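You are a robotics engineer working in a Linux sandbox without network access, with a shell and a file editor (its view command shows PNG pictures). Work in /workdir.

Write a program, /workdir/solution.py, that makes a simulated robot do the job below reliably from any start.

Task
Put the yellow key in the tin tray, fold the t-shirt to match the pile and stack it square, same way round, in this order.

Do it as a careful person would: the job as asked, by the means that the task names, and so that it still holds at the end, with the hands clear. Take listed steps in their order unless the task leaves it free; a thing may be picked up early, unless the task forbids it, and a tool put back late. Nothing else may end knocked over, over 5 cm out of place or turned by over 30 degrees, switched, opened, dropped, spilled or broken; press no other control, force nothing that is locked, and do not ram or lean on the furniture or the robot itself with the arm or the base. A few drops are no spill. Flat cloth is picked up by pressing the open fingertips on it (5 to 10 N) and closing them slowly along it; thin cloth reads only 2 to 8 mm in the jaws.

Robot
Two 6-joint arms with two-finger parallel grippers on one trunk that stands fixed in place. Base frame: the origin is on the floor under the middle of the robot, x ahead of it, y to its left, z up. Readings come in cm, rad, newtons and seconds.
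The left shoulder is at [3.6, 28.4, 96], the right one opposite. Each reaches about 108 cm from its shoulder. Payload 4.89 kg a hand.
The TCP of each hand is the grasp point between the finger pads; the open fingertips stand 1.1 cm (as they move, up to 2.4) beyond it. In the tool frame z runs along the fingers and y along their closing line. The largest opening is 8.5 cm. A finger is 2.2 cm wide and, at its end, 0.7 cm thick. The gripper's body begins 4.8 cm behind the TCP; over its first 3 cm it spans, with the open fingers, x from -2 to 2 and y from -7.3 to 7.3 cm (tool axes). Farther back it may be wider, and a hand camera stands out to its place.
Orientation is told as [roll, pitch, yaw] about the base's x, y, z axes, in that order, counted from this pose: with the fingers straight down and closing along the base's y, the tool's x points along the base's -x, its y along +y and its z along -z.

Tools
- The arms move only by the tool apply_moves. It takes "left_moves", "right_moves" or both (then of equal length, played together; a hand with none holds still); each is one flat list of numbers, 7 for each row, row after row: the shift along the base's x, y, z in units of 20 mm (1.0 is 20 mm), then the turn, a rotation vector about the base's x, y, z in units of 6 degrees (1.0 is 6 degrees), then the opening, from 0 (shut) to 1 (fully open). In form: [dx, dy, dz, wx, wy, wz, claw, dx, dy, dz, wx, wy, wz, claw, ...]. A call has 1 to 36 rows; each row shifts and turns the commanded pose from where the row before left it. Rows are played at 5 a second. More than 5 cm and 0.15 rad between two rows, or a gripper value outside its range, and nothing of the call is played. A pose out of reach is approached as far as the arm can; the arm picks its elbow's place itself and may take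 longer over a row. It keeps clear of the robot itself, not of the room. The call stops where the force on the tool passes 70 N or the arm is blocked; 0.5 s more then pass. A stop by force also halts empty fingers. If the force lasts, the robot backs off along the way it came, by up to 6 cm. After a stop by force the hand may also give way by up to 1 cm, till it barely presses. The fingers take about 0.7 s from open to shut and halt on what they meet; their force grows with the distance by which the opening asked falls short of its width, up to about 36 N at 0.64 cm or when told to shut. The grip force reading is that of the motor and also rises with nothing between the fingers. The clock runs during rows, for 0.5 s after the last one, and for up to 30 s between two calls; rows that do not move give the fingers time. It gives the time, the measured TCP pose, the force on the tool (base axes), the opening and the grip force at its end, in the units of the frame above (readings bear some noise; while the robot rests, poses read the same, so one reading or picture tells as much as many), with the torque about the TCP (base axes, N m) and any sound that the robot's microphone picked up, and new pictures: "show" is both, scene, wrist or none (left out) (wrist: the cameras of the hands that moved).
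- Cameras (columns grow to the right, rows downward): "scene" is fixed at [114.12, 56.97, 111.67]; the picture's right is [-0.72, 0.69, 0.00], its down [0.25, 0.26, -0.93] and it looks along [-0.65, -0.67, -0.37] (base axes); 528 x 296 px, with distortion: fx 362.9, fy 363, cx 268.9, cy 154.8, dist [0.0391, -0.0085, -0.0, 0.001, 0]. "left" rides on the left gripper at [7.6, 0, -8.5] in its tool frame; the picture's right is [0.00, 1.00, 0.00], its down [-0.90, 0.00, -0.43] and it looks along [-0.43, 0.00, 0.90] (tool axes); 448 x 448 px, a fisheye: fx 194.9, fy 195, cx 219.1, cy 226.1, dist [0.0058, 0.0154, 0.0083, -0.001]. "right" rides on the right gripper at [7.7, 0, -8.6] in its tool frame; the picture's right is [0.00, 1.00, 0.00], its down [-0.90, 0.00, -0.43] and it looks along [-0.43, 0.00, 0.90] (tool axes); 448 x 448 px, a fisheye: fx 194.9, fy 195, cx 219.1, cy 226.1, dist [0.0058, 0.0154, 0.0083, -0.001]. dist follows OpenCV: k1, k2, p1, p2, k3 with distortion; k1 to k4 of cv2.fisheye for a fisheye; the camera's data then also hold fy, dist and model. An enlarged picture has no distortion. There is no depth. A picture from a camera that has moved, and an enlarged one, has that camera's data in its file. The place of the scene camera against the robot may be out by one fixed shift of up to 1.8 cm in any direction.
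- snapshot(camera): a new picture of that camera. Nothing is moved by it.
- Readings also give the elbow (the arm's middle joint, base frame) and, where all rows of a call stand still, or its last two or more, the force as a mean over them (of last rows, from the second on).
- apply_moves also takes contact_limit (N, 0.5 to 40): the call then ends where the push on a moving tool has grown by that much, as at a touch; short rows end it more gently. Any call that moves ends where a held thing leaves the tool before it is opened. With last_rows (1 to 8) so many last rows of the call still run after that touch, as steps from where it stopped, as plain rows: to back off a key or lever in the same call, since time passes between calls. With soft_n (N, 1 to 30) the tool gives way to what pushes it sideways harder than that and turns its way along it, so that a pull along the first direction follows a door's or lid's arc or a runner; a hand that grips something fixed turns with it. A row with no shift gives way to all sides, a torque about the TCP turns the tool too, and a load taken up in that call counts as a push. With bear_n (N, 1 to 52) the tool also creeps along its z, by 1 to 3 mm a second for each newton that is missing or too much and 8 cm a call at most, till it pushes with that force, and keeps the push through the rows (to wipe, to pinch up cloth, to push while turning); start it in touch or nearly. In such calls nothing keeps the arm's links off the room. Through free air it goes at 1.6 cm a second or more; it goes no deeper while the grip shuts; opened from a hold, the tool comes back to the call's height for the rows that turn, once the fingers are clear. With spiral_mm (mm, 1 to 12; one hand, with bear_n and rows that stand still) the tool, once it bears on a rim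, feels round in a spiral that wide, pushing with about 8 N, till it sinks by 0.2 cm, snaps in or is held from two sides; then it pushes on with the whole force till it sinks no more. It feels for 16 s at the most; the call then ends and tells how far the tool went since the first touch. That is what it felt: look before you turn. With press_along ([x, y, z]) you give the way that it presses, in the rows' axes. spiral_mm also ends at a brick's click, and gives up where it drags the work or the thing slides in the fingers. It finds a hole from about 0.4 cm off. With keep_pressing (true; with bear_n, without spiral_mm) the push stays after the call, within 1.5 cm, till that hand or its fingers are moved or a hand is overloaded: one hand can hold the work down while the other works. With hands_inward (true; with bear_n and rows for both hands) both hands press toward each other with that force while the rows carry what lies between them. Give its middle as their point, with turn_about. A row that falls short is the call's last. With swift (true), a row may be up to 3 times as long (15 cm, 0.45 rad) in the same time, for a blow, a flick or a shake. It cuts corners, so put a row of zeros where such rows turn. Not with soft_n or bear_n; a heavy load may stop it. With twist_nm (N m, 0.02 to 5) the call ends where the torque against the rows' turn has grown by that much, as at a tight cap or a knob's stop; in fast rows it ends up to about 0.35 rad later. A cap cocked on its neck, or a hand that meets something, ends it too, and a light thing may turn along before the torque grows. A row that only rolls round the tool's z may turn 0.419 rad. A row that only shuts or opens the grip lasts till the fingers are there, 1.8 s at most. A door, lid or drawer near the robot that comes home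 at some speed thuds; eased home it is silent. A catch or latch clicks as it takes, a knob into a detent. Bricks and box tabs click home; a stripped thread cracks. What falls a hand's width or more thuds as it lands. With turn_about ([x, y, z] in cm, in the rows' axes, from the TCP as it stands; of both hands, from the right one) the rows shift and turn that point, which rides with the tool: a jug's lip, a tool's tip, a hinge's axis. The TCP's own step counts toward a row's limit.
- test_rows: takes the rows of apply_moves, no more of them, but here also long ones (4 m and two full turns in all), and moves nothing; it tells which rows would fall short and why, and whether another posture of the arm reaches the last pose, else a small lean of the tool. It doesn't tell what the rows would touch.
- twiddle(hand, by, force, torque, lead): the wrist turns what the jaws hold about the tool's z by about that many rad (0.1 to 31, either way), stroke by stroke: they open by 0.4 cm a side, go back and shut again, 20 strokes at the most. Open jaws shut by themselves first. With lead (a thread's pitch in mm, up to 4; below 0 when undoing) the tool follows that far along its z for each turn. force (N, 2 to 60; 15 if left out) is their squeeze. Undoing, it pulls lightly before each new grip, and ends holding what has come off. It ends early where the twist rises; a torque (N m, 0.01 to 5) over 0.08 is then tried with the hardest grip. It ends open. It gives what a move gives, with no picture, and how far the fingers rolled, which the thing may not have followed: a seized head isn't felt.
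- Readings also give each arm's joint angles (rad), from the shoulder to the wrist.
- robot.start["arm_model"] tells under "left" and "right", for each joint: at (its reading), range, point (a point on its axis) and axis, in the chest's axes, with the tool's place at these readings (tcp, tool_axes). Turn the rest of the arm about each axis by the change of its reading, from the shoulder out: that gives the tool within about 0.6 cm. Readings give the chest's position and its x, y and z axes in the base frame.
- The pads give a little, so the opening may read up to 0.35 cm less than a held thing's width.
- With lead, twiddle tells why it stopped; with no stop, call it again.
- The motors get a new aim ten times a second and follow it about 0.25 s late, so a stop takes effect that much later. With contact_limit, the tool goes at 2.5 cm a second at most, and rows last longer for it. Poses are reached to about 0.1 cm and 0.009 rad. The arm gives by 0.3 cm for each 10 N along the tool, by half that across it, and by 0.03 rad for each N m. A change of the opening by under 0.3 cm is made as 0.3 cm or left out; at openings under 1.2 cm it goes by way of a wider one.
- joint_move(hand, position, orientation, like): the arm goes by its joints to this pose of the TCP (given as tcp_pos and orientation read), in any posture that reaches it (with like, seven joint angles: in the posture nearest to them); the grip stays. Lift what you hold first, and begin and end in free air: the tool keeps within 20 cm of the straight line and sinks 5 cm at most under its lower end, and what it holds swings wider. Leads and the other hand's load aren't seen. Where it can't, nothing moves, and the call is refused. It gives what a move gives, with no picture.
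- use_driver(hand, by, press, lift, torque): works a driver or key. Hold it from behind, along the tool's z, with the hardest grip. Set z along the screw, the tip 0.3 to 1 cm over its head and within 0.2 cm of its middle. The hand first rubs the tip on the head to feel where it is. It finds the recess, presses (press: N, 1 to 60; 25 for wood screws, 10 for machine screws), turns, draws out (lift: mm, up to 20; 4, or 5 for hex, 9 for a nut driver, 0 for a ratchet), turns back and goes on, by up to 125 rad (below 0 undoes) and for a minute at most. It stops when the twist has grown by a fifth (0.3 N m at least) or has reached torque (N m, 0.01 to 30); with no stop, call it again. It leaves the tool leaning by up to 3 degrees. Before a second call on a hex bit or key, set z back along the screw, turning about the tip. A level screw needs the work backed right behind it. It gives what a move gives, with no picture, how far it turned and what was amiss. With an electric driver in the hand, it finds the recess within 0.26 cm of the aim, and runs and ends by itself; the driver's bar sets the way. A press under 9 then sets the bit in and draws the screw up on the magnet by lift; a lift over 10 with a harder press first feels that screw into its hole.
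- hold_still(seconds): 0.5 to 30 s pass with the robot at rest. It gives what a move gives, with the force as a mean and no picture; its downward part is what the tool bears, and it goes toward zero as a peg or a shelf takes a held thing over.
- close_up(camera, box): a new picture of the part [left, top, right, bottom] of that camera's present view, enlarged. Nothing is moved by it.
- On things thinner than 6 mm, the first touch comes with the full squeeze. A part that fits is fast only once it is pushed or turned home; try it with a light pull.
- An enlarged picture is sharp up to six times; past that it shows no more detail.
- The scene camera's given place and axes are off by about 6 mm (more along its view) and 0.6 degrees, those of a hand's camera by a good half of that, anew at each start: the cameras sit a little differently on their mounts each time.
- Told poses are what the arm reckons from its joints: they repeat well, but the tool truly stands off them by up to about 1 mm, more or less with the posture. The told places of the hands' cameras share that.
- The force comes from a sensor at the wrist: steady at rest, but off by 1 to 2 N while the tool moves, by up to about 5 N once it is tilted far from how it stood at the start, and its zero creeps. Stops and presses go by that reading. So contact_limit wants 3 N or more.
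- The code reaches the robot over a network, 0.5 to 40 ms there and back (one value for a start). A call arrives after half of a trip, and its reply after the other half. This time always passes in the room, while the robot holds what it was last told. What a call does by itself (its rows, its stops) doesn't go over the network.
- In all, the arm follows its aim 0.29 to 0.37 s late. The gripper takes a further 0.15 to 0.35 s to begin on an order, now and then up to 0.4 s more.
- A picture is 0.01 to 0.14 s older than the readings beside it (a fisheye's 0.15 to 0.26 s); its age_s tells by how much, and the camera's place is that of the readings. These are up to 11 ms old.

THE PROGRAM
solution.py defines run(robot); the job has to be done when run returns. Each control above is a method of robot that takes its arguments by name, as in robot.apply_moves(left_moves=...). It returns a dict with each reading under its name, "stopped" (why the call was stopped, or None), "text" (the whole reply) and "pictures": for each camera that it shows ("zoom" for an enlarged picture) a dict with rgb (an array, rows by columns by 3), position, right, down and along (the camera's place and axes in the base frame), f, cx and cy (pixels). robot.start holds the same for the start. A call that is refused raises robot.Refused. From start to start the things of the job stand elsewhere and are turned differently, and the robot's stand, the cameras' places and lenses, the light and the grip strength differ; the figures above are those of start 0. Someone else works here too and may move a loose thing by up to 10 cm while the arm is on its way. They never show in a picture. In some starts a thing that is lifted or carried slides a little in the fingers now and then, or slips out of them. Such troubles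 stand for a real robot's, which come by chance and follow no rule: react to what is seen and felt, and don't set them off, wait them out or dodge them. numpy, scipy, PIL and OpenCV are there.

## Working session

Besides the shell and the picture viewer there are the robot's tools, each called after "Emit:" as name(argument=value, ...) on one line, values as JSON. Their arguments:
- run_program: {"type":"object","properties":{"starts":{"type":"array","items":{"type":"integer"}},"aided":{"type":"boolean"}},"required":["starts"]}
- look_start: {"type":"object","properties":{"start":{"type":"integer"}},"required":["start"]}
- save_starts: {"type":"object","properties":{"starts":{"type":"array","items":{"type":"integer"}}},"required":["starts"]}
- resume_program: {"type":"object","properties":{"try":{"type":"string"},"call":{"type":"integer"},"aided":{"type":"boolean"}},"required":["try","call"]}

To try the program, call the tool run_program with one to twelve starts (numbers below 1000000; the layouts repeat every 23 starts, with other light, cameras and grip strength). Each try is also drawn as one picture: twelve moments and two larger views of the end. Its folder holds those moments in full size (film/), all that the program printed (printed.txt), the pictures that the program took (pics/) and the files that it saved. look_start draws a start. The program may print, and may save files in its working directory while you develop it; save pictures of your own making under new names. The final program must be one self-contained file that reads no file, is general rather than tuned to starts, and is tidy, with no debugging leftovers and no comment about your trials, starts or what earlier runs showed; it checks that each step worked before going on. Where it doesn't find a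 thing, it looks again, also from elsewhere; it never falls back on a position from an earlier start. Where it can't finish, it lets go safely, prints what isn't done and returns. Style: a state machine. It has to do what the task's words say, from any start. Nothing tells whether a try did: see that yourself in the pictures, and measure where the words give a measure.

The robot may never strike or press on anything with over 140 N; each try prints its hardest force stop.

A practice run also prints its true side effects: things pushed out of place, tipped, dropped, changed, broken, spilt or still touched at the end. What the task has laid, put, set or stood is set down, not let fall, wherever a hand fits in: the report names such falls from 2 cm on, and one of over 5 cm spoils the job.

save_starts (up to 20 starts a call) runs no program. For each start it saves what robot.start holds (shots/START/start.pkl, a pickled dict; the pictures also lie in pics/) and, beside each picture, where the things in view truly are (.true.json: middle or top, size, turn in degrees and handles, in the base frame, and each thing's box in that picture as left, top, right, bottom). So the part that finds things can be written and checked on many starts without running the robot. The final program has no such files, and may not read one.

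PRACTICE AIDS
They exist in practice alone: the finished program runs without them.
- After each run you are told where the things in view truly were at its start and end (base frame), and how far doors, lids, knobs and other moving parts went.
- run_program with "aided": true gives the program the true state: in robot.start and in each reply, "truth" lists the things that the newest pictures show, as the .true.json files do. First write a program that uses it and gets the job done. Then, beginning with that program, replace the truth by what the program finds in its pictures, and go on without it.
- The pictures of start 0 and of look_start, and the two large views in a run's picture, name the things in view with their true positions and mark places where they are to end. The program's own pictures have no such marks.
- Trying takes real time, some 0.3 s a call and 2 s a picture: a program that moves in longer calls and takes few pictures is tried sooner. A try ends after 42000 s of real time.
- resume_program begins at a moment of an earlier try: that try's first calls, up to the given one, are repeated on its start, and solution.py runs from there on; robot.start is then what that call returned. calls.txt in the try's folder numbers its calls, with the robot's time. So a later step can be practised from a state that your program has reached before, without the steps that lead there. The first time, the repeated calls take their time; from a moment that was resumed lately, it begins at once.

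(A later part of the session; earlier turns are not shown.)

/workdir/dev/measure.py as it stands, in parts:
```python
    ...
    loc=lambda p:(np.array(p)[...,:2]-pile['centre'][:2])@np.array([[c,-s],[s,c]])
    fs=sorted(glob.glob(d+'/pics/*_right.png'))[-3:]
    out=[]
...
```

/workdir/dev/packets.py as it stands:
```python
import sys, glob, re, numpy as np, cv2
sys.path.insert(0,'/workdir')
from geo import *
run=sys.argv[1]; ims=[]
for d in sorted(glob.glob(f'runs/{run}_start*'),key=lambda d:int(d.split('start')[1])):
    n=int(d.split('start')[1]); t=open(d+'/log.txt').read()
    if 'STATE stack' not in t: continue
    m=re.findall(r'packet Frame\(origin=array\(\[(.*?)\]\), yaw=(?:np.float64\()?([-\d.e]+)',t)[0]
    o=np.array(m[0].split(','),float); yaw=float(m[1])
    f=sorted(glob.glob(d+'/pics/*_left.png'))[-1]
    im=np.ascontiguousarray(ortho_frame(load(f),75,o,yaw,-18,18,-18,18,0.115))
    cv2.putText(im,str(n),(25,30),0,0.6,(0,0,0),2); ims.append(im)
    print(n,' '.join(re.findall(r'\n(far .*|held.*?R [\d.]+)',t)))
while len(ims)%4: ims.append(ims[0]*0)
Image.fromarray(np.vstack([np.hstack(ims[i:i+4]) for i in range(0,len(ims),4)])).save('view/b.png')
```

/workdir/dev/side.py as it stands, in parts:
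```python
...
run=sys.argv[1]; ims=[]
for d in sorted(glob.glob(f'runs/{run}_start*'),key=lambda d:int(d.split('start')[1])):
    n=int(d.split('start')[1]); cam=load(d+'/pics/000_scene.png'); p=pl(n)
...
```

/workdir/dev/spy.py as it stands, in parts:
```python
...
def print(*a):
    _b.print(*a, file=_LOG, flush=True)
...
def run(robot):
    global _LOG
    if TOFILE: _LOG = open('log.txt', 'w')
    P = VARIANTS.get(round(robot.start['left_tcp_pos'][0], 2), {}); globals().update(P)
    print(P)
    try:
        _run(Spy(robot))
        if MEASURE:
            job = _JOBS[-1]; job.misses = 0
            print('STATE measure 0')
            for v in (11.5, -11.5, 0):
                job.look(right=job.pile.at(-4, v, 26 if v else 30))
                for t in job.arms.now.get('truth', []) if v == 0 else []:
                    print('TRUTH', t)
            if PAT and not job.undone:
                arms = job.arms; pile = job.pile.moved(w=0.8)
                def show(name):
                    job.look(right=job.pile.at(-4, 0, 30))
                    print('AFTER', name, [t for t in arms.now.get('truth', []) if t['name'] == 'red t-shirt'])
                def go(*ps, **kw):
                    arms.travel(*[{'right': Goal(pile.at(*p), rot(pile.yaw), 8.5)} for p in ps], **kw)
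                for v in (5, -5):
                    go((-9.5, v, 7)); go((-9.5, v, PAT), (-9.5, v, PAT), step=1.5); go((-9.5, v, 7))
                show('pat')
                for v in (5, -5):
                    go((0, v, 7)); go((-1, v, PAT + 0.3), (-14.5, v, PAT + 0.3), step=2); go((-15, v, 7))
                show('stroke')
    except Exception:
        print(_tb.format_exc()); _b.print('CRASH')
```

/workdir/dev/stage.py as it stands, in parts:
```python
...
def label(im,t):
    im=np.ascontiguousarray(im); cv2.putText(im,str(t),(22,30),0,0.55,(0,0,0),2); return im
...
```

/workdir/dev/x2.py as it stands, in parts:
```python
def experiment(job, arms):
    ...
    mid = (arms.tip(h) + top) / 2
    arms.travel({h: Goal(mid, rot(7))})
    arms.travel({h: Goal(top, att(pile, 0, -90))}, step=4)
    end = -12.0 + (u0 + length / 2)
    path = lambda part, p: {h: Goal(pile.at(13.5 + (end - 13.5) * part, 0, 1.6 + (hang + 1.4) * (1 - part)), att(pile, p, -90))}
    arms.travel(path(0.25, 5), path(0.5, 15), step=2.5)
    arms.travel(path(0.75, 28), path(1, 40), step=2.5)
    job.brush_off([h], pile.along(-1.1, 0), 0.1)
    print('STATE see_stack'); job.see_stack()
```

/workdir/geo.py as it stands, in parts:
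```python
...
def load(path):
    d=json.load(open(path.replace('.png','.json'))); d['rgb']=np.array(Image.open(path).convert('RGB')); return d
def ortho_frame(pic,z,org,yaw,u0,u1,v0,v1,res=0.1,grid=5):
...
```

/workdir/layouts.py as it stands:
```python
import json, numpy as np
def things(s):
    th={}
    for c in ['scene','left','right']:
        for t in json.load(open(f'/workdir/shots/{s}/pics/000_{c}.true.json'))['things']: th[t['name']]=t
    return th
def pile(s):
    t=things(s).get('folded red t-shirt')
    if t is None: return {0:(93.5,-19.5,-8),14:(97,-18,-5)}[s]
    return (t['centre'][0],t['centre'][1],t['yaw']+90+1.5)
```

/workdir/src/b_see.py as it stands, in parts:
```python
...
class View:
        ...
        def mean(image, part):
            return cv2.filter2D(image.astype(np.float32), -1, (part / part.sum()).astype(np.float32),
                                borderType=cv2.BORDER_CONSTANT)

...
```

View /workdir/runs/029_start9/film.png

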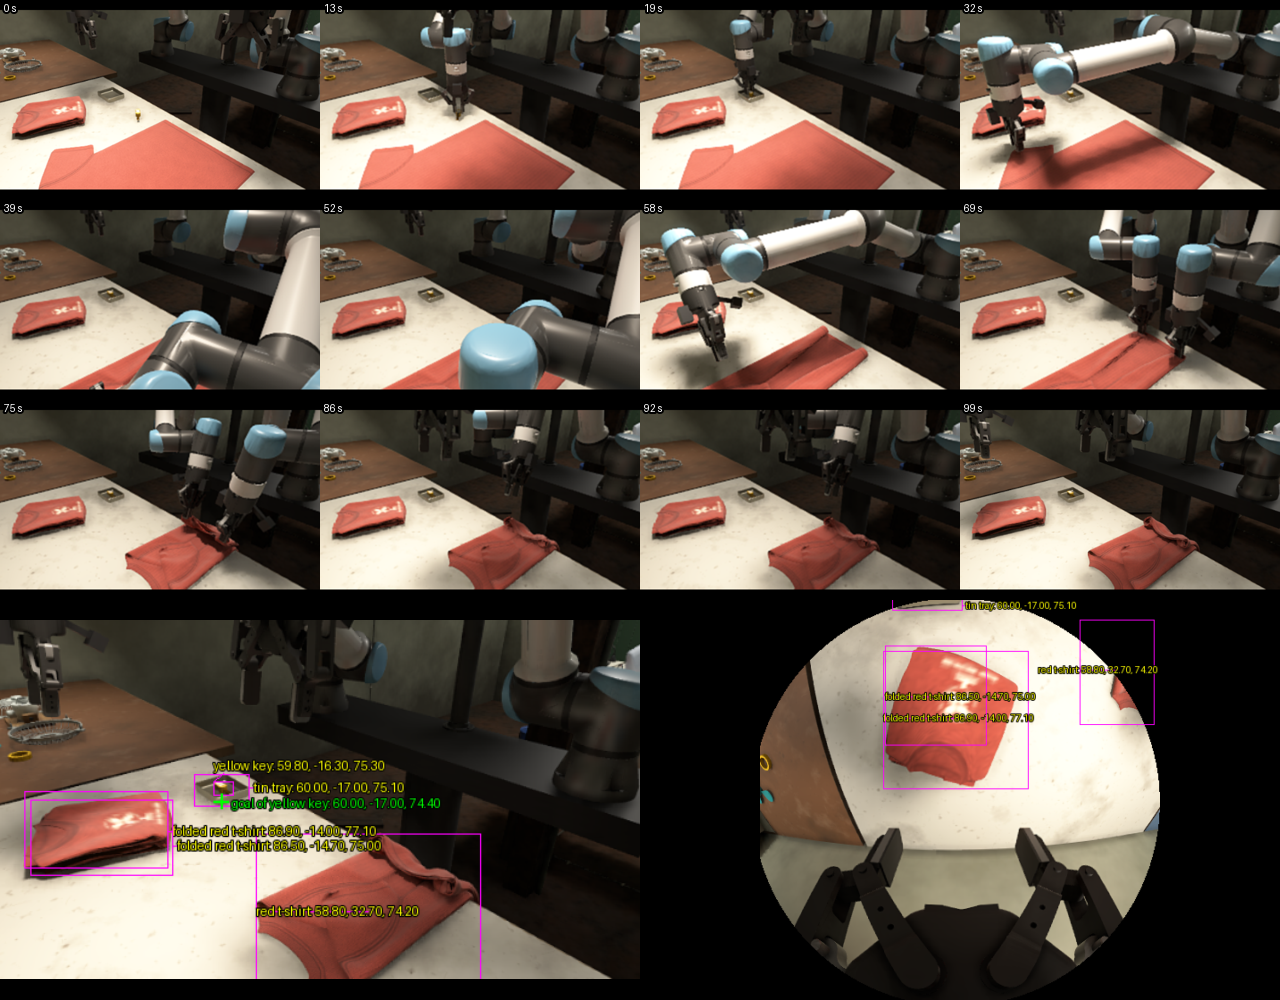

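```bash
cd /workdir; grep -h SHORT runs/029_start9/log.txt runs/029_start16/log.txt | cut -c1-700; sed -n '32p;33p' runs/029_start9/calls.txt | cut -c1-1200; echo; sed -n '/STATE take_key/,/STATE see_shirt/p' runs/029_start12/log.txt | grep -v top_z | cut -c1-330; echo; sed -n '/STATE take_key/,/STATE see_shirt/p' runs/029_start18/log.txt | grep -v top_z| cut -c1-200
```

```text
  #32 t=72.0 real=93 l [33.1, 41.6, 82.1] o=[0, -11, -88] f=[1.1, -0.1, 1.0] gap=0.31 gf=7.1 | r [31.6, 25.6, 82.1] o=[-20, -4, 90] f=[1.4, 0.3, -0.8] gap=0.2 gf=24.0  SHORT left hand out of reach, approached as far as the arm can: row 8 (row 8: the arm would meet the other arm; short by 0.7 cm and 0.0 rad) PIC
  #44 t=105.6 real=233 l [72.2, -39.0, 103.9] o=[-51, -28, 42] f=[2.1, 0.0, 1.6] gap=0.44 gf=36.1 | r [89.7, -36.9, 104.9] o=[0, 0, 14] f=[-1.2, 0.4, -0.2] gap=0.68 gf=20.6  SHORT left hand out of reach, approached as far as the arm can: row 24 (row 24: the arm would meet the other arm; short by 0.7 cm and 0.052 rad) 
32 69.2 s apply_moves
33 69.3 s test_rows

STATE take_key 2.3
  #2 t=7.0 real=11 r [54.5, 2.6, 83.8] o=[0, 0, -6] f=[-0.3, -0.5, 0.0] gap=3.83 gf=0.2   PIC
  #3 t=8.4 real=3 r [54.9, 2.7, 79.6] o=[0, 0, -6] f=[0.1, -0.3, 0.6] gap=3.83 gf=0.1   
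  #4 t=10.7 real=7 r [54.9, 2.8, 76.3] o=[0, 0, -6] f=[0.4, -0.2, 1.0] gap=3.83 gf=0.0 STOP stopped in row 9 (right hand): the force on the tool changed by as much as was asked; the   
  #5 t=13.1 real=8 r [54.9, 2.8, 76.8] o=[0, 0, -6] f=[-0.2, -0.1, -0.9] gap=1.89 gf=20.1   
  #6 t=13.9 real=3 r [54.9, 2.8, 81.2] o=[0, 0, -6] f=[0.3, -0.4, -1.0] gap=1.89 gf=20.3   
STATE put_key 13.9
  #7 t=15.4 real=7 r [56.8, -8.8, 81.3] o=[0, 0, -45] f=[-0.4, 0.2, -0.5] gap=1.32 gf=0.0 STOP stopped in row 6 (right hand): the held thing left the tool; the commanded pose is now the  PIC
put_key: a hand did not get where it was sent
TROUBLE Trouble('a hand did not get where it was sent')
  #8 t=16.6 real=4 r [54.8, -8.8, 93.4] o=[0, 0, -45] f=[0.0, -0.1, -0.6] gap=1.32 gf=0.1   
STATE check_key 16.6
  #9 t=19.1 real=8 r [57.6, -2.5, 93.6] o=[0, -10, 0] f=[-0.1, 0.0, -0.1] gap=8.53 gf=0.1   PIC
STATE take_key 19.1
  #10 t=22.5 real=8 r [54.6, -7.4, 83.9] o=[0, 0, -39] f=[0.1, 0.2, 0.0] gap=3.81 gf=0.2   PIC
  #11 t=23.8 real=3 r [54.9, -7.0, 79.5] o=[0, 0, -39] f=[-0.2, -0.2, 0.5] gap=3.81 gf=0.0   
  #12 t=26.1 real=4 r [54.9, -6.9, 76.3] o=[0, 0, -39] f=[0.5, -0.3, 1.3] gap=3.81 gf=0.1 STOP stopped in row 9 (right hand): the force on the tool changed by as much as was asked; the   
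  #13 t=28.5 real=6 r [54.9, -7.0, 76.8] o=[0, 0, -39] f=[-0.2, 0.1, 0.1] gap=1.67 gf=19.6   
  #14 t=29.3 real=2 r [54.9, -7.0, 81.2] o=[0, 0, -39] f=[0.1, -0.3, -0.8] gap=1.67 gf=19.9   
STATE put_key 29.3
  #15 t=31.9 real=8 r [58.4, -22.1, 81.4] o=[0, 0, -90] f=[-0.5, 0.1, -0.7] gap=1.67 gf=19.7   PIC
  #16 t=33.5 real=5 r [60.0, -15.1, 78.9] o=[0, 0, -88] f=[0.0, 0.2, 0.3] gap=1.67 gf=20.2   
  #17 t=35.2 real=5 r [60.0, -15.0, 77.2] o=[0, 0, -88] f=[0.0, 0.3, 0.6] gap=1.67 gf=19.5 STOP stopped in row 5 (right hand): the force on the tool changed by as much as was asked; the   
  #18 t=36.6 real=3 r [60.0, -15.1, 83.2] o=[0, 0, -88] f=[0.0, -0.5, -0.6] gap=3.4 gf=0.1   
STATE check_key 36.6
  #19 t=40.0 real=9 r [56.2, -17.1, 93.9] o=[0, -10, 0] f=[0.1, 0.3, -0.8] gap=8.53 gf=0.0   PIC
STATE see_shirt 40.0

STATE take_key 2.1
  #2 t=6.4 real=11 r [62.8, -18.2, 84.1] o=[0, 0, 6] f=[0.4, 0.0, 0.8] gap=3.81 gf=0.1   PIC
  #3 t=7.8 real=4 r [62.4, -18.0, 79.9] o=[0, 0, 6] f=[-0.4, 0.2, 0.4] gap=3.81 gf=0.1   
  #4 t=10.2 real=7 r [62.4, -18.0, 76.3] o=[0, 0, 6] f=[-0.2, 0.2, 1.8] gap=3.81 gf=0.0 STOP stopped in row 10 (right hand): the force on the tool changed by as much as was asked; the  
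  #5 t=11.9 real=4 r [62.4, -18.0, 76.9] o=[0, 0, 6] f=[0.3, 0.3, -0.1] gap=1.29 gf=0.0   
  #6 t=12.7 real=2 r [62.4, -18.0, 81.1] o=[0, 0, 6] f=[-0.3, -0.2, -0.6] gap=1.32 gf=0.0   
take_key: the key is not in the fingers
TROUBLE Trouble('the key is not in the fingers')
  #7 t=14.0 real=3 r [60.3, -18.0, 93.1] o=[0, 0, 6] f=[0.7, -0.1, -0.2] gap=1.32 gf=0.0   
STATE check_key 14.0
  #8 t=15.6 real=5 r [60.1, -18.8, 94.0] o=[0, -10, 0] f=[-0.5, 0.6, 0.0] gap=8.52 gf=0.2   PIC
STATE take_key 15.6
  #9 t=19.0 real=7 r [71.9, -16.4, 84.2] o=[0, 0, 9] f=[0.2, 0.0, 0.0] gap=3.84 gf=0.1   PIC
  #10 t=20.4 real=4 r [71.8, -16.5, 80.0] o=[0, 0, 9] f=[-0.1, 0.1, 0.2] gap=3.84 gf=0.1   
  #11 t=22.9 real=6 r [71.8, -16.5, 76.3] o=[0, 0, 9] f=[0.2, 0.4, 1.4] gap=3.84 gf=0.0 STOP stopped in row 10 (right hand): the force on the tool changed by as much as was asked; the  
  #12 t=25.1 real=9 r [71.8, -16.5, 76.9] o=[0, 0, 9] f=[0.1, 0.3, 0.1] gap=1.92 gf=19.1   
  #13 t=26.0 real=3 r [71.8, -16.6, 81.1] o=[0, 0, 9] f=[0.3, 0.1, -0.6] gap=1.92 gf=18.2   
STATE put_key 26.0
  #14 t=28.0 real=6 r [64.3, -25.1, 81.4] o=[0, 0, 40] f=[0.3, -0.3, -0.6] gap=1.92 gf=18.8   PIC
  #15 t=29.5 real=5 r [61.3, -27.3, 78.9] o=[0, 0, 40] f=[0.1, -0.1, -0.2] gap=1.92 gf=18.4   
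  #16 t=31.1 real=5 r [61.4, -27.3, 77.2] o=[0, 0, 40] f=[-0.2, 0.3, 1.3] gap=1.92 gf=18.8 STOP stopped in row 5 (right hand): the force on the tool changed by as much as was asked; the   
  #17 t=32.8 real=4 r [61.3, -27.3, 83.2] o=[0, 0, 40] f=[0.2, 0.0, -0.5] gap=3.45 gf=0.0   
STATE check_key 32.8
  #18 t=35.0 real=6 r [56.0, -28.4, 93.8] o=[0, -10, 0] f=[0.0, 0.4, -0.1] gap=8.49 gf=0.1   PIC
STATE see_shirt 35.0
```

```bash
cd /workdir; grep -h -B0 SHORT runs/02[0-8]*/log.txt | cut -c1-420 | tail -12; cat dev/mock2.py | head -120
```

```text
  #34 t=82.8 real=92 l [89.8, 44.5, 78.5] o=[-17, -1, -87] f=[0.2, -0.2, 0.1] gap=2.2 gf=0.0 | r [87.9, 26.4, 77.6] o=[-42, -33, 115] f=[0.3, 0.8, 0.9] gap=2.2 gf=0.1  SHORT right hand out of reach, approached as far as the arm can: row 5 (row 5: joint 3 at its end (1 is at the shoulder); short by 1.0 cm and 0.0 rad) 
--
  #32 t=69.6 real=111 l [39.4, 47.0, 81.3] o=[3, -10, -89] f=[-1.9, -0.3, 0.7] gap=0.29 gf=12.0 | r [38.8, 30.9, 81.2] o=[-14, -3, 89] f=[-1.6, 0.0, -0.6] gap=0.35 gf=5.7 STOP stopped in row 8 (left hand): the arm was blocked (arm near the other arm); the commanded  SHORT left hand out of reach, approached as far as the arm can: row 8 (row 8: the arm would meet the other arm; short by 2.5 cm and 0.035 rad) right hand
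--
  #44 t=106.6 real=355 l [72.3, -39.7, 104.4] o=[-54, -27, 44] f=[2.6, 0.0, 1.8] gap=0.64 gf=17.8 | r [89.6, -36.3, 105.6] o=[4, -2, 14] f=[-1.0, -0.4, 0.1] gap=0.68 gf=22.5  SHORT right hand out of reach, approached as far as the arm can: row 24 (row 24: the arm would meet the other arm; short by 0.9 cm and 0.017 rad) PIC
"""Kinematic stand-in with drawn pictures, only to catch errors before a slow run."""
import sys, pickle, numpy as np, cv2, time
sys.path.insert(0,'/workdir')
from layouts import things, pile
G={}
src=open('/workdir/solution.py').read(); exec(compile(src,'solution.py','exec'),G)
Rot,Frame,HO=G['Rot'],G['Frame'],G['HALF_OUTLINE']
jobs=[]; J=G['Job']; init=J.__init__
def i2(s,r): init(s,r); jobs.append(s)
J.__init__=i2
def rect(a,b,c,d): return np.array([(a,c),(b,c),(b,d),(a,d)],float)
class Mock:
    class Refused(Exception): pass
    def __init__(s,n):
        s.start=pickle.load(open(f'/workdir/shots/{n}/start.pkl','rb')); s.s=dict(s.start); T=things(n)
        c=np.array(T['red t-shirt']['own_corners']); ax=(c[2]+c[3]-c[0]-c[1])
        s.F=Frame(np.array([*(c[0]+c[1])[:2]/2,74.3]),np.degrees(np.arctan2(ax[1],ax[0])))
        p={0:(91.4,-22.3,-2),14:(93.5,-16.5,17)}.get(n,pile(n)); s.G=Frame(np.array([p[0],p[1],77.3]),p[2])
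        s.K=Frame(np.array([*T['yellow key']['centre'][:2],75.2]),T['yellow key']['yaw']+90); s.T=Frame(np.array([*T['tin tray']['centre'][:2],75.8]),T['tin tray']['yaw'])
        s.edge={4:45,2:45,16:45,22:45,15:45,0:55,5:55,8:55,10:55,20:55,13:60,14:60}.get(n,50); s.stage=0; s.claw={'left':1,'right':1}; s.worst={}; s.key=True; s.off=0; s.path=[]
        k=s.start['pictures']['left']; c,r=np.meshgrid(np.arange(448),np.arange(448)); x=(c-k['cx'])/k['f']; y=(r-k['cy'])/k['fy']; t=np.hypot(x,y)+1e-9
        s.ray=np.stack([x/t*np.sin(t),y/t*np.sin(t),np.cos(t)],-1); s.k=k
    def render(s,h):
        R=Rot.from_euler('xyz',s.s[h+'_orientation'])*Rot.from_euler('y',180,degrees=True); p=np.array(s.s[h+'_tcp_pos'])+R.apply([7.6,0,-8.5])
        A=R.apply([[0,1,0],[-.902,0,-.431],[-.431,0,.902]]); d=s.ray@A; im=np.full((448,448,3),(50,35,28),np.uint8)
        def draw(F,poly,col):
            t=(F.origin[2]-p[2])/np.minimum(d[...,2],-1e-3); uv=F.local((p+d*t[...,None]).reshape(-1,3))[:,:2].reshape(448,448,2)
            m=np.zeros((1500,1500),np.uint8); cv2.fillPoly(m,[np.round((poly+[10,75])*10).astype(np.int32)+[100,0]][:1] if 0 else [np.round((poly+[20,60])*10).astype(np.int32)],1)
            q=((uv+[20,60])*10).astype(np.float32); im[cv2.remap(m,q[...,0],q[...,1],cv2.INTER_NEAREST)>0]=col
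        draw(Frame(np.array([0,0,74.])),rect(s.edge,s.edge+76,-50,75),(220,220,215))
        full=np.vstack([HO,HO[::-1]*[1,-1]]); st=s.stage
        if st>=1: full[:,1]=np.maximum(full[:,1],-10.6)
        if st>=2: full[:,1]=np.minimum(full[:,1],10.6)
        if st==3: full[:,0]=np.maximum(full[:,0],25.5)
        if st<4: draw(s.F,full,(205,95,85))
        draw(s.G,rect(-11.6,11.6,-10.5,10.5),(205,95,85))
        if st>=4: draw(s.G.moved(w=2),rect(-6,0,-3,3)+[0,s.off],(230,230,230))
        draw(s.T,rect(-5.5,5.5,-4.25,4.25),(70,70,70)); draw(s.T,rect(-4.9,4.9,-3.65,3.65),(170,170,170))
        if s.key:
            for r,c in ((rect(-3.9,.4,-1,1),(230,190,60)),(rect(0,3.9,-.5,.5),(230,190,60)),(rect(-3,-.3,-.7,.7),(230,230,230))): draw(s.K,r,c)
        return dict(s.k,rgb=im,position=p,right=A[0],down=A[1],along=A[2],dist=np.zeros(4))
    def test_rows(s,**kw): return dict(text='every row is in reach')
    def snapshot(s,camera): return dict(s.s,pictures={camera:s.render(camera)})
    def note(s,k,v):
        if v<s.worst.get(k,(1e9,))[0]: s.worst[k]=(round(float(v),1),round(s.s['time']))
    def apply_moves(s,show='none',contact_limit=None,**kw):
        H=[h for h in ('left','right') if h+'_moves' in kw]; rows={h:np.array(kw[h+'_moves']).reshape(-1,7) for h in H}; A=jobs[-1].arms; s.s['stopped']=None
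        n=len(rows[H[0]]); assert n<=36 and all(len(r)==n for r in rows.values())
        P={h:(np.array(s.s[h+'_tcp_pos']),Rot.from_euler('xyz',s.s[h+'_orientation'])) for h in ('left','right')}
        for i in range(n):
            for h in H:
                r=rows[h][i]; assert np.linalg.norm(r[:3])*2<=5 and np.radians(np.linalg.norm(r[3:6])*6)<=0.15 and 0<=r[6]<=1,r
                P[h]=(P[h][0]+2*r[:3],Rot.from_rotvec(np.radians(6*r[3:6]))*P[h][1])
                if s.claw[h]==0 and r[6]>0 and h=='left': s.stage+=1
                if h=='right' and abs(s.claw[h]*8.5-1.3)<.01 and r[6]*8.5>2:
                    s.K=Frame(s.T.origin-[0,0,.4],s.T.yaw); s.key=True
                if s.stage>=4 and len(H)==1 and h=='right' and r[6]==0: s.off=0
                s.claw[h]=r[6]
            L={h:A.links(h,P[h][0]+2.35*P[h][1].apply([0,0,-1]),Rot.concatenate([P[h][1]])) for h in P}
            for h in H:
                s.note('reach'+h[0],L[h][0][0]); s.note('cam',L[h][1][0]-74)
                x=P[h][1].apply([1,0,0]); lk=L[h][2][0,7]-L[h][2][0,10]; z=P[h][1].apply([0,0,-1]); s.note('j6',175-abs(np.degrees(np.arctan2(np.cross(lk,x)@z,lk@x)))); s.note('x',P[h][0][0])
            s.path.append((s.s['time'],dict(P)))
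            s.note('apart',(G['cdist'](L['left'][2][0],L['right'][2][0])-L['left'][3][:,None]-L['right'][3]).min())
            if s.stage==2 and s.claw['left']==0 and len(H)==2:
                hd=(P['left'][0]+P['right'][0])/2; tail=s.F.at(38,0); v=(tail-hd)[:2]
                if np.linalg.norm(v)>36: s.F=Frame(np.array([*hd[:2],74.3]),np.degrees(np.arctan2(v[1],v[0]))).moved(-2)
            if contact_limit:
                p,R=P[H[0]]; low=min((p+R.apply([0,k*s.claw[H[0]]*4.25,-2.15]))[2] for k in (-1,1))
                if low<74.2+4*(s.stage>=4)+(0.6 if abs(s.claw[H[0]]*8.5-1.3)<.01 else 0): s.s['stopped']='touch'; break
        for h in H:
            s.s[h+'_tcp_pos']=P[h][0].round(2).tolist(); s.s[h+'_orientation']=P[h][1].as_euler('xyz').round(3).tolist(); g=s.claw[h]*8.5
            s.s[h+'_finger_gap']=1.88 if abs(g-1.3)<.01 else round(max(0.7,g),2)
            if abs(g-1.3)<.01: s.key=False
        s.s['time']+=(i+1)*0.2+0.5
        return dict(s.s,text='',pictures={h:s.render(h) for h in H} if show!='none' else {})
if __name__=='__main__':
    import io,contextlib,traceback
    G['SHOTS']=G['TOFILE']=False
    for n in map(int,sys.argv[2:]):
        m=Mock(n); o=io.StringIO()
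        try:
            with contextlib.redirect_stdout(o): G['run'](m)
        except Exception: o.write(traceback.format_exc()[-700:]); print(o.getvalue()[-1100:])
        if sys.argv[1]=='v': print(o.getvalue())
        elif 'TROUBLE' in o.getvalue() or 'CRASH' in o.getvalue(): print(o.getvalue()[-700:])
        print(n,'t',round(m.s['time']),m.worst,[l[l.find('start'):] if l[0]=='h' else l[5:] for l in o.getvalue().split('\n') if l.startswith(('held','spot'))],'packet',np.round([*jobs[-1].packet.origin[:2],jobs[-1].packet.yaw]) if jobs[-1].packet else None)
```

```bash
cd /workdir; sed -i "s|fs=sorted(glob.glob(d+'/pics/\*_right.png'))\[-3:\]|fs=sorted(glob.glob(d+'/pics/*_right.png'))[-3-t.count('AFTER'):]|" dev/measure.py; python3 dev/measure.py 029; for d in runs/029_start*; do echo ${d#*start} $(sed -n '/STATE see_packet/,/STATE stack/p' $d/log.txt | grep -o 'top_z [0-9.]*' | head -1) $(grep TRUTH.*\'red $d/log.txt | grep -o "'centre': [^]]*]\|'top_z': [0-9.]*") / $(grep AFTER $d/log.txt | grep -o "'centre': [^]]*]\|'top_z': [0-9.]*") | sed "s/'centre'://g; s/'top_z'://g"; done
```

```text
0 {} L [9.5 9.7 9.5] R [-11.1 -11.4  -9.9] w 21.4 | true u -12.7 11.3 v -11.0 9.8 c [-1.2 -0.3] neck [10.8 -0.4] top 81.9
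1 {} L [11.5  9.9 10.3] R [-10.8 -11.2  -9.8] w 22.7 | true u -13.3 10.0 v -10.6 11.6 c [-2.2 -0.3] neck [11.5 -0.2] top 82.2
2 {PAT:1.3} L [10.1 10.   9.8] R [-10.9 -11.3  -9.7] w 21.8 | true u -12.2 11.0 v -10.7 10.1 c [-0.9  0. ] neck [11.4 -3.2] top 82.0
3 {} L [8.6 9.7 9.7] R [-11.6 -11.4  -9.7] w 21.6 | true u -12.2 12.9 v -11.1 9.4 c [-1.3 -0.6] neck [10.3 -2.6] top 82.6
6 {PAT:1.3} L [10.7 10.3  9.8] R [-11.2 -11.5  -9.8] w 22.2 | true u -11.3 10.9 v -10.6 11.2 c [-0.5  0.2] neck [11.5 -0.1] top 81.6
7 {PAT:1.3} L [11.3 10.9 10. ] R [-12.2 -11.8 -10.1] w 23.5 | true u -9.6 10.6 v -11.4 11.6 c [-0.3 -0.1] neck [11.9  0.1] top 82.3
12 {PAT:1.3} L [11.3 11.5 11.1] R [ -8.7 -11.3 -11.1] w 22.8 | true u -11.5 9.5 v -10.9 11.9 c [-1.6  0.6] neck [10.3  1.3] top 81.9
16 {PAT:1.3} L [10.4  9.9  9.6] R [-12.  -11.4 -10.3] w 22.4 | true u -10.3 10.4 v -11.6 10.8 c [-0.4 -0.4] neck [12.  -0.4] top 82.2
17 {} L [11.5 10.8 10.8] R [-10.5 -12.5 -11.9] w 24.1 | true u -11.8 8.8 v -12.1 11.8 c [-1.8 -0.3] neck [10.9  0.2] top 81.7
18 {} L [11.4 10.5 10.5] R [-11.9 -12.3 -12.5] w 23.9 | true u -11.3 9.6 v -12.4 11.4 c [-1.6 -0.6] neck [10.7  0.6] top 81.7
21 {} L [12.8 11.7 11.6] R [-10.5 -10.6  -9.4] w 23.4 | true u -10.9 10.7 v -10.6 12.3 c [-0.7  0.2] neck [11.7 -0.2] top 83.0
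0 top_z 78.7  [90.2, -22.6, 79.4]  81.9 /  [90.2, -22.6, 79.4]  81.9  [90.2, -22.6, 79.4]  81.9
1 top_z 78.5  [82.6, -18.4, 79.5]  82.2 /  [82.6, -18.4, 79.5]  82.2  [82.6, -18.4, 79.5]  82.2
12 top_z 77.7  [85.3, -16.8, 79.4]  81.9 /  [85.3, -16.8, 79.4]  81.9  [85.3, -16.8, 79.4]  81.9
16 top_z 77.8  [79.8, -28.1, 79.5]  82.2 /  [79.8, -28.1, 79.5]  82.2  [73.9, -28.0, 80.0]  85.9
17 top_z 78.5  [91.9, -27.8, 79.2]  81.7 /  [91.9, -27.8, 79.2]  81.7  [91.9, -27.8, 79.2]  81.7
18 top_z 78.2  [88.5, -30.4, 79.2]  81.7 /  [88.5, -30.4, 79.2]  81.7  [88.5, -30.4, 79.2]  81.7
2 top_z 77.4  [80.8, -15.1, 79.5]  82.0 /  [80.8, -15.1, 79.5]  82.0  [80.5, -14.9, 79.4]  81.8
21 top_z 77.7  [90.1, -22.2, 79.4]  83.0 /  [90.1, -22.2, 79.3]  82.7  [90.1, -22.2, 79.3]  82.6
3 top_z 77.6  [81.7, -6.8, 79.6]  82.6 /  [81.7, -6.8, 79.6]  82.6  [78.2, -5.9, 79.8]  83.3
6 top_z 77.9  [86.8, -17.8, 79.4]  81.6 /  [86.8, -17.8, 79.4]  81.6  [86.8, -17.8, 79.3]  81.6
7 top_z 77.7  [81.5, -16.8, 79.4]  82.3 /  [81.4, -16.8, 79.4]  82.2  [79.8, -16.5, 79.3]  82.2
9  [58.8, 32.7, 74.2]  78.8 /
```

View /workdir/view/a.png

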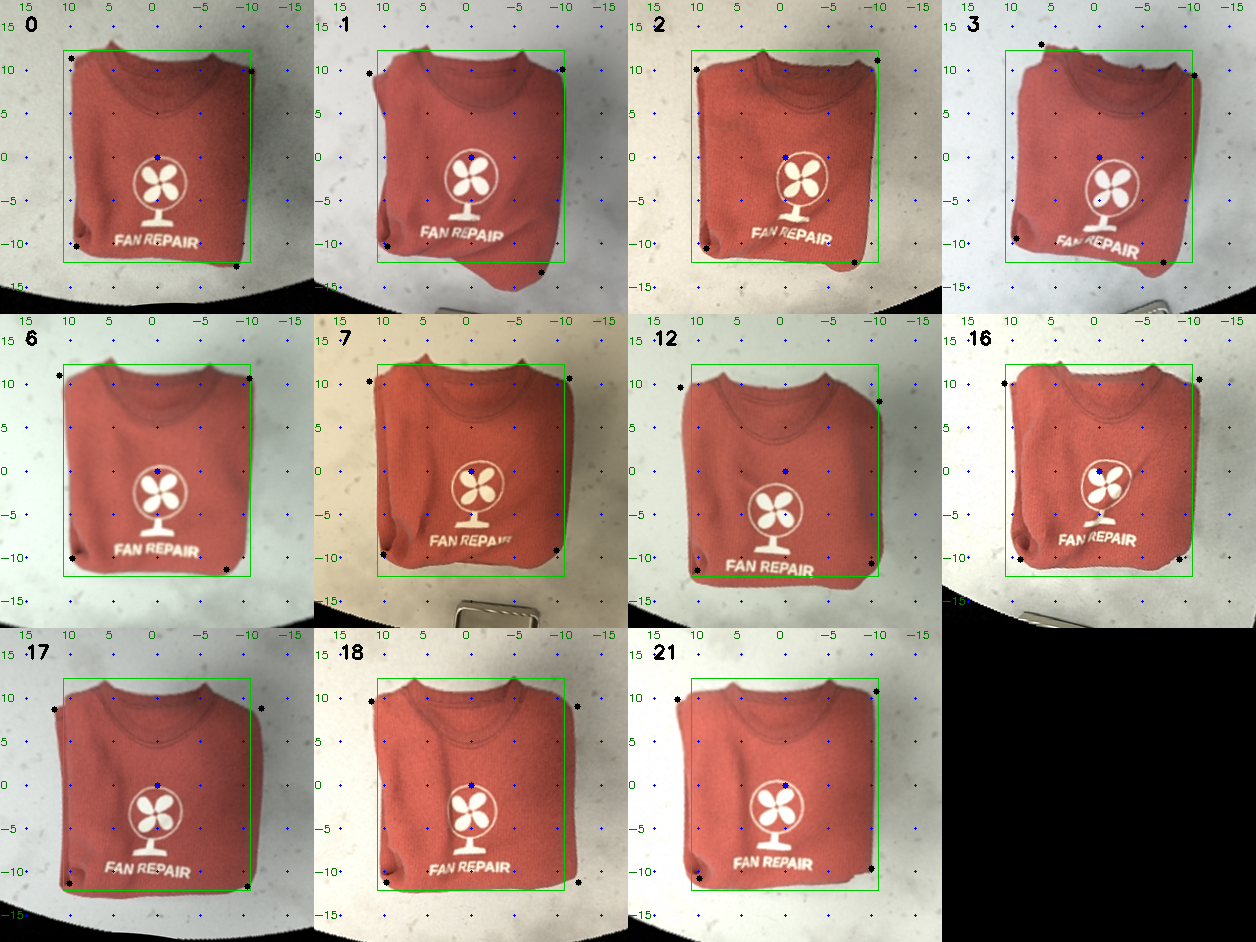

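```bash
cd /workdir; cat > dev/slant.py <<'E'
import sys, glob, re, numpy as np
sys.path.insert(0,'/workdir')
from geo import *
from scipy import ndimage
from scipy.spatial.transform import Rotation as Rot
def ends(f,z,o,yaw,vs):
    im=ortho_frame(load(f),z,o,yaw,-18,18,-18,18,0.1,0).astype(float)
    red=ndimage.binary_opening(im[...,0]-im[...,1]>0.25*im[...,0]+3,iterations=2)
    lab,_=ndimage.label(ndimage.binary_fill_holes(red)); red=lab==lab[180,180]
    c=red[:,[int((18-v)*10) for v in vs]]
    return -18+0.1*c[::-1].argmax(0), 18-0.1*c.argmax(0)
rows=[]
for run in sys.argv[1:]:
  for d in sorted(glob.glob(f'runs/{run}_start*'),key=lambda d:int(d.split('start')[1])):
    t=open(d+'/log.txt').read()
    if 'STATE see_stack' not in t: continue
    m=re.findall(r'Frame\(origin=array\(\[(.*?)\]\), yaw=(?:np.float64\()?([-\d.e]+)',re.findall(r'\npacket.*',t)[0])
    o=np.array(m[0][0].split(','),float); yaw=float(m[0][1]); po=np.array(m[1][0].split(','),float); pyaw=float(m[1][1])
    near,far=ends(sorted(glob.glob(d+'/pics/*_left.png'))[-1],75,o,yaw,(7.5,-7.5,8.7,-8.7))
    k=-1-(3 if 'STATE measure' in t else 0)-t.count('AFTER')
    n2,f2=ends(sorted(glob.glob(d+'/pics/*_right.png'))[k],80,po,pyaw,(6.5,-6.5))
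    b=t.split('STATE fold_hem')[1].split('STATE')[0]; l=[x for x in b.split('\n') if x.startswith('  #')][-3]
    P=[];U=[]
    for p,a in re.findall(r'[lr] (\[.*?\]) o=(\[.*?\])',l):
        z=Rot.from_euler('xyz',eval(a),degrees=True).apply([0,0,-1]); q=Rot.from_euler('z',-yaw,degrees=True)
        U.append(q.apply(np.array(eval(p))+2.35*z-o)[0]); z=q.apply(z); P.append(np.degrees(np.arctan2(z[0],-z[2])))
    rows.append([*P,near[0]-near[1],far[2],far[3],n2[1]-n2[0],U[0]-U[1]])
    print(d[5:].replace('_start','/'),'y %.0f'%o[1],'pitch %.0f %.0f'%tuple(P),'dU %.1f'%(U[0]-U[1]),'slant %.1f'%(near[0]-near[1]),'far %.1f %.1f'%tuple(far[2:]),'final slant %.1f'%(n2[1]-n2[0]))
rows=np.array(rows); print(rows.mean(0).round(2)); print(np.corrcoef(rows.T).round(2))
E
python3 dev/slant.py 027 028 029
```

```text
027/3 y 39 pitch -25 26 dU 0.2 slant 0.0 far 18.0 18.0 final slant -2.2
027/4 y 19 pitch -25 -9 dU 0.6 slant 0.0 far 18.0 18.0 final slant -0.2
027/5 y 37 pitch -25 31 dU 1.8 slant 0.0 far 18.0 18.0 final slant -2.0
027/8 y 35 pitch -25 21 dU 0.2 slant 0.0 far 18.0 18.0 final slant -0.8
027/10 y 27 pitch -25 2 dU 0.0 slant 0.0 far 18.0 18.0 final slant -0.1
027/11 y 28 pitch -25 3 dU 0.1 slant 0.0 far 18.0 18.0 final slant -0.3
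027/12 y 35 pitch -25 10 dU 0.1 slant 0.0 far 18.0 18.0 final slant -0.5
027/13 y 24 pitch -17 15 dU 0.1 slant 0.0 far 18.0 18.0 final slant -0.5
027/15 y 25 pitch -25 -1 dU 0.4 slant 0.0 far 18.0 18.0 final slant 0.0
027/16 y 21 pitch -25 -5 dU 0.3 slant 0.0 far 18.0 18.0 final slant -0.8
027/17 y 19 pitch -25 -14 dU -0.0 slant 0.0 far 18.0 18.0 final slant -0.2
027/22 y 22 pitch -25 -0 dU -0.4 slant 0.0 far 18.0 18.0 final slant -0.8
028/1 y 22 pitch -25 -1 dU -0.1 slant -0.3 far 11.4 11.6 final slant -0.9
028/2 y 30 pitch -25 -1 dU -0.1 slant -1.2 far 11.9 11.3 final slant -1.1
028/6 y 33 pitch -25 3 dU -0.0 slant -0.8 far 11.5 11.3 final slant -0.6
028/7 y 28 pitch -25 -1 dU 0.4 slant -0.4 far 11.1 10.8 final slant 0.1
028/9 y 34 pitch -25 2 dU 0.2 slant -0.9 far 11.8 11.6 final slant -0.3
028/13 y 24 pitch -17 11 dU 0.1 slant -0.7 far 10.6 11.8 final slant -0.5
028/14 y 33 pitch -17 33 dU 0.3 slant -0.8 far 11.1 12.2 final slant -1.8
028/18 y 17 pitch -25 -8 dU -0.2 slant -0.6 far 11.0 11.3 final slant 0.6
028/19 y 27 pitch -25 -5 dU 0.1 slant -0.7 far 11.1 11.3 final slant -0.2
028/20 y 20 pitch -25 6 dU -0.4 slant -1.0 far 11.8 11.6 final slant 0.0
028/21 y 23 pitch -25 -1 dU 0.1 slant -0.5 far 11.4 12.0 final slant -0.4
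029/0 y 20 pitch -25 9 dU 0.2 slant -0.8 far 11.5 10.0 final slant -0.8
029/1 y 21 pitch -25 -14 dU -0.0 slant -0.8 far 11.0 11.7 final slant -3.3
029/2 y 30 pitch -25 3 dU -0.3 slant -0.9 far 11.9 11.5 final slant -1.5
029/3 y 38 pitch -25 25 dU 0.1 slant -1.2 far 10.7 10.6 final slant -2.3
029/6 y 33 pitch -25 3 dU 0.0 slant -0.9 far 11.2 12.0 final slant -0.2
029/7 y 29 pitch -25 -6 dU 0.7 slant 0.7 far 11.1 11.0 final slant 0.0
029/12 y 36 pitch -25 16 dU 0.2 slant -0.6 far 11.1 11.1 final slant -0.1
029/16 y 21 pitch -25 -8 dU 0.5 slant 0.1 far 11.5 11.5 final slant 0.1
029/17 y 21 pitch -25 -5 dU 0.1 slant -0.2 far 11.0 11.4 final slant 0.5
029/18 y 18 pitch -25 -8 dU 0.0 slant -0.9 far 10.8 10.7 final slant 0.3
029/21 y 25 pitch -25 -6 dU -0.1 slant -0.7 far 11.5 11.7 final slant 0.7
[-24.29   3.64  -0.41  13.65  13.71  -0.59   0.15]
[[ 1.    0.41 -0.06 -0.04  0.03 -0.12  0.  ]
 [ 0.41  1.   -0.07  0.17  0.18 -0.48  0.32]
 [-0.06 -0.07  1.    0.66  0.67  0.19  0.44]
 [-0.04  0.17  0.66  1.    0.99 -0.09  0.23]
 [ 0.03  0.18  0.67  0.99  1.   -0.1   0.23]
 [-0.12 -0.48  0.19 -0.09 -0.1   1.   -0.14]
 [ 0.    0.32  0.44  0.23  0.23 -0.14  1.  ]]
```

```bash
cd /workdir; python3 dev/packets.py 029 | cut -c1-120; for d in runs/029_start*; do echo ${d#*start} $(grep '^edges' $d/log.txt | head -1); done; sed -n '/STATE stack/,/STATE see_stack/p' runs/029_start1/log.txt | cut -c1-210
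```

```text
0 far 24.1 middle [2.  2.1] neck 24.0 share 1.0 held [[-8.2, -7.8, 0.6], [7.9, -7.1, 0.4]] R 9.1
1 far 24.4 middle [ 0.4 -0.2] neck 23.7 share 1.0 held [[-9.0, -8.3, 0.4], [7.2, -9.6, 0.4]] R 9.1
2 far 25.5 middle [0.2 0.2] neck 24.7 share 1.0 held [[-9.3, -9.0, 0.5], [6.8, -8.2, 0.6]] R 10.7
3 far 25.0 middle [0.3 0.1] neck 24.3 share 1.0 held [[-9.0, -8.6, 0.6], [6.4, -8.2, 0.8]] R 10.4
6 far 24.1 middle [1.  1.1] neck 23.2 share 1.0 held [[-8.7, -8.6, 0.4], [7.3, -7.7, 0.6]] R 9.8
7 far 24.2 middle [ 0.2 -0. ] neck 23.5 share 1.0 held [[-8.6, -8.6, 0.4], [7.4, -8.4, 0.8]] R 8.9
12 far 24.7 middle [0.2 0.1] neck 24.1 share 1.0 held [[-8.5, -8.4, 0.5], [7.3, -8.2, 0.8]] R 9.0
16 far 25.7 middle [0.2 0.2] neck 25.3 share 1.0 held [[-9.2, -8.7, 0.5], [6.9, -8.2, 0.7]] R 9.3
17 far 25.0 middle [1.6 1.8] neck 24.2 share 1.0 held [[-8.9, -8.3, 0.4], [7.2, -8.1, 0.7]] R 8.9
18 far 23.3 middle [1.7 1.9] neck 22.6 share 1.0 held [[-8.5, -8.3, 0.5], [7.7, -7.5, 0.5]] R 9.3
21 far 25.4 middle [0.8 1. ] neck 25.1 share 1.0 held [[-9.2, -8.9, 0.5], [6.8, -8.1, 0.7]] R 9.7
0 edges [-9.8 -9.8 -9.6 -9.3 -9.4 -9.5] [7.8 8. 8.4 8.9 9.2 9.3]
1 edges [-14.8 -12.9 -10.7 -10.1 -9.8 -9.5] [ 6.3 7.3 8.3 9.2 10. 10.2]
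12 edges [-8.9 -9. -8.9 -9.2 -9.5 -9.8] [10.1 10.4 10.5 11. 11.3 11.4]
16 edges [-8.8 -9. -9.2 -9.2 -9.5 -9.5] [10.7 10.6 10.6 10.8 11.1 11.2]
17 edges [-9.4 -9.5 -9.2 -9.3 -9.6 -9.6] [10. 10.1 10.2 10.7 11. 11.2]
18 edges [-9.5 -9.2 -8.9 -8.4 -8.5 -8.5] [ 9.5 9.8 10.1 10.6 11.1 11.3]
2 edges [-10.1 -10.2 -10.4 -10.6 -11. -11.1] [9.3 9.4 9.4 9.4 9.8 9.9]
21 edges [ -9.6 -9.9 -9.9 -9.8 -10.1 -10.1] [ 9.6 9.9 10.3 10.6 10.9 10.9]
3 edges [-10.3 -10.3 -10.2 -10.4 -10.9 -10.9] [9.3 9.1 9.2 9.2 9.5 9.7]
6 edges [-10. -9.9 -9.8 -9.7 -10. -10.2] [ 9.4 9.5 9.4 9.7 10. 10. ]
7 edges [ -9.6 -9.7 -9.9 -10.1 -10.4 -10.6] [ 9.4 9.6 9.7 10.1 10.4 10.6]
9 edges [ -9.5 -9.7 -9.9 -9.9 -10.1 -10.3] [10.3 10.3 10.3 10.7 10.9 10.9]
STATE stack 86.0
  #37 t=87.8 real=6 l [54.8, 11.6, 85.8] o=[7, 0, -35] f=[0.7, 0.0, 1.0] gap=5.05 gf=0.1   
  #38 t=90.1 real=5 r [71.6, 10.0, 85.8] o=[7, 0, 0] f=[0.3, -0.5, 0.5] gap=5.05 gf=0.0   
  #39 t=91.2 real=13 l [54.9, 11.6, 78.8] o=[7, 0, -35] f=[0.2, -0.1, 1.1] gap=5.05 gf=0.0 | r [71.7, 10.0, 78.8] o=[7, 0, 0] f=[0.4, -0.1, 0.7] gap=5.05 gf=0.2   
  #40 t=93.2 real=71 l [54.9, 11.6, 76.6] o=[7, 0, -35] f=[0.0, 0.2, 2.7] gap=5.05 gf=0.3 STOP stopped in row 7 (left hand): the force on the tool changed by as much as was asked; the c  
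  #41 t=95.1 real=77 r [71.7, 10.0, 76.6] o=[7, 0, 0] f=[0.3, 0.0, 2.5] gap=5.05 gf=0.9 STOP stopped in row 7 (right hand): the force on the tool changed by as much as was asked; the   
  #42 t=98.2 real=156 l [54.8, 11.5, 76.7] o=[28, 0, -35] f=[3.1, 0.7, 4.6] gap=0.63 gf=19.6 | r [71.6, 10.0, 76.7] o=[28, 0, 0] f=[0.9, -1.0, 4.5] gap=0.69 gf=7.0   
held [[-9.0, -8.3, 0.4], [7.2, -9.6, 0.4]] R 9.1 start -11.0 height 24.4 end 8.4
  #43 t=101.5 real=140 l [54.1, 19.8, 104.3] o=[0, -35, -1] f=[2.6, 0.9, -0.5] gap=0.59 gf=18.4 | r [71.3, 19.4, 104.7] o=[8, -8, -1] f=[-0.2, 0.0, 0.4] gap=0.63 gf=5.1   
  #44 t=106.9 real=195 l [76.2, -29.9, 104.3] o=[-24, -42, 25] f=[2.9, 2.0, -0.5] gap=0.49 gf=42.5 | r [93.5, -27.5, 105.1] o=[-1, -8, 10] f=[-0.2, -0.3, 1.0] gap=0.63 gf=4.2   
  #45 t=111.0 real=173 l [73.5, -10.1, 81.7] o=[-41, -5, 45] f=[2.8, 0.0, 0.8] gap=0.49 gf=42.9 | r [89.9, -7.2, 81.9] o=[-29, -13, 9] f=[-0.6, -1.2, 2.3] gap=0.43 gf=42.5   
  #46 t=113.0 real=73 l [72.5, -4.8, 81.8] o=[-41, -5, 45] f=[2.7, 0.7, 0.5] gap=2.67 gf=0.0 | r [89.0, -1.8, 82.0] o=[-29, -13, 9] f=[-0.2, -0.5, 1.6] gap=2.71 gf=0.0   
  #47 t=114.2 real=3 l [70.6, -4.7, 88.8] o=[-41, -6, 45] f=[2.5, 0.6, 0.1] gap=2.67 gf=0.1 | r [87.0, -1.9, 89.0] o=[-29, -13, 9] f=[-0.5, -0.3, 1.9] gap=2.71 gf=0.1   
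  #48 t=117.3 real=6 l [56.0, 48.0, 100.6] o=[-1, 0, 0] f=[0.3, 0.0, 0.2] gap=2.67 gf=0.2   
STATE see_stack 117.3
```

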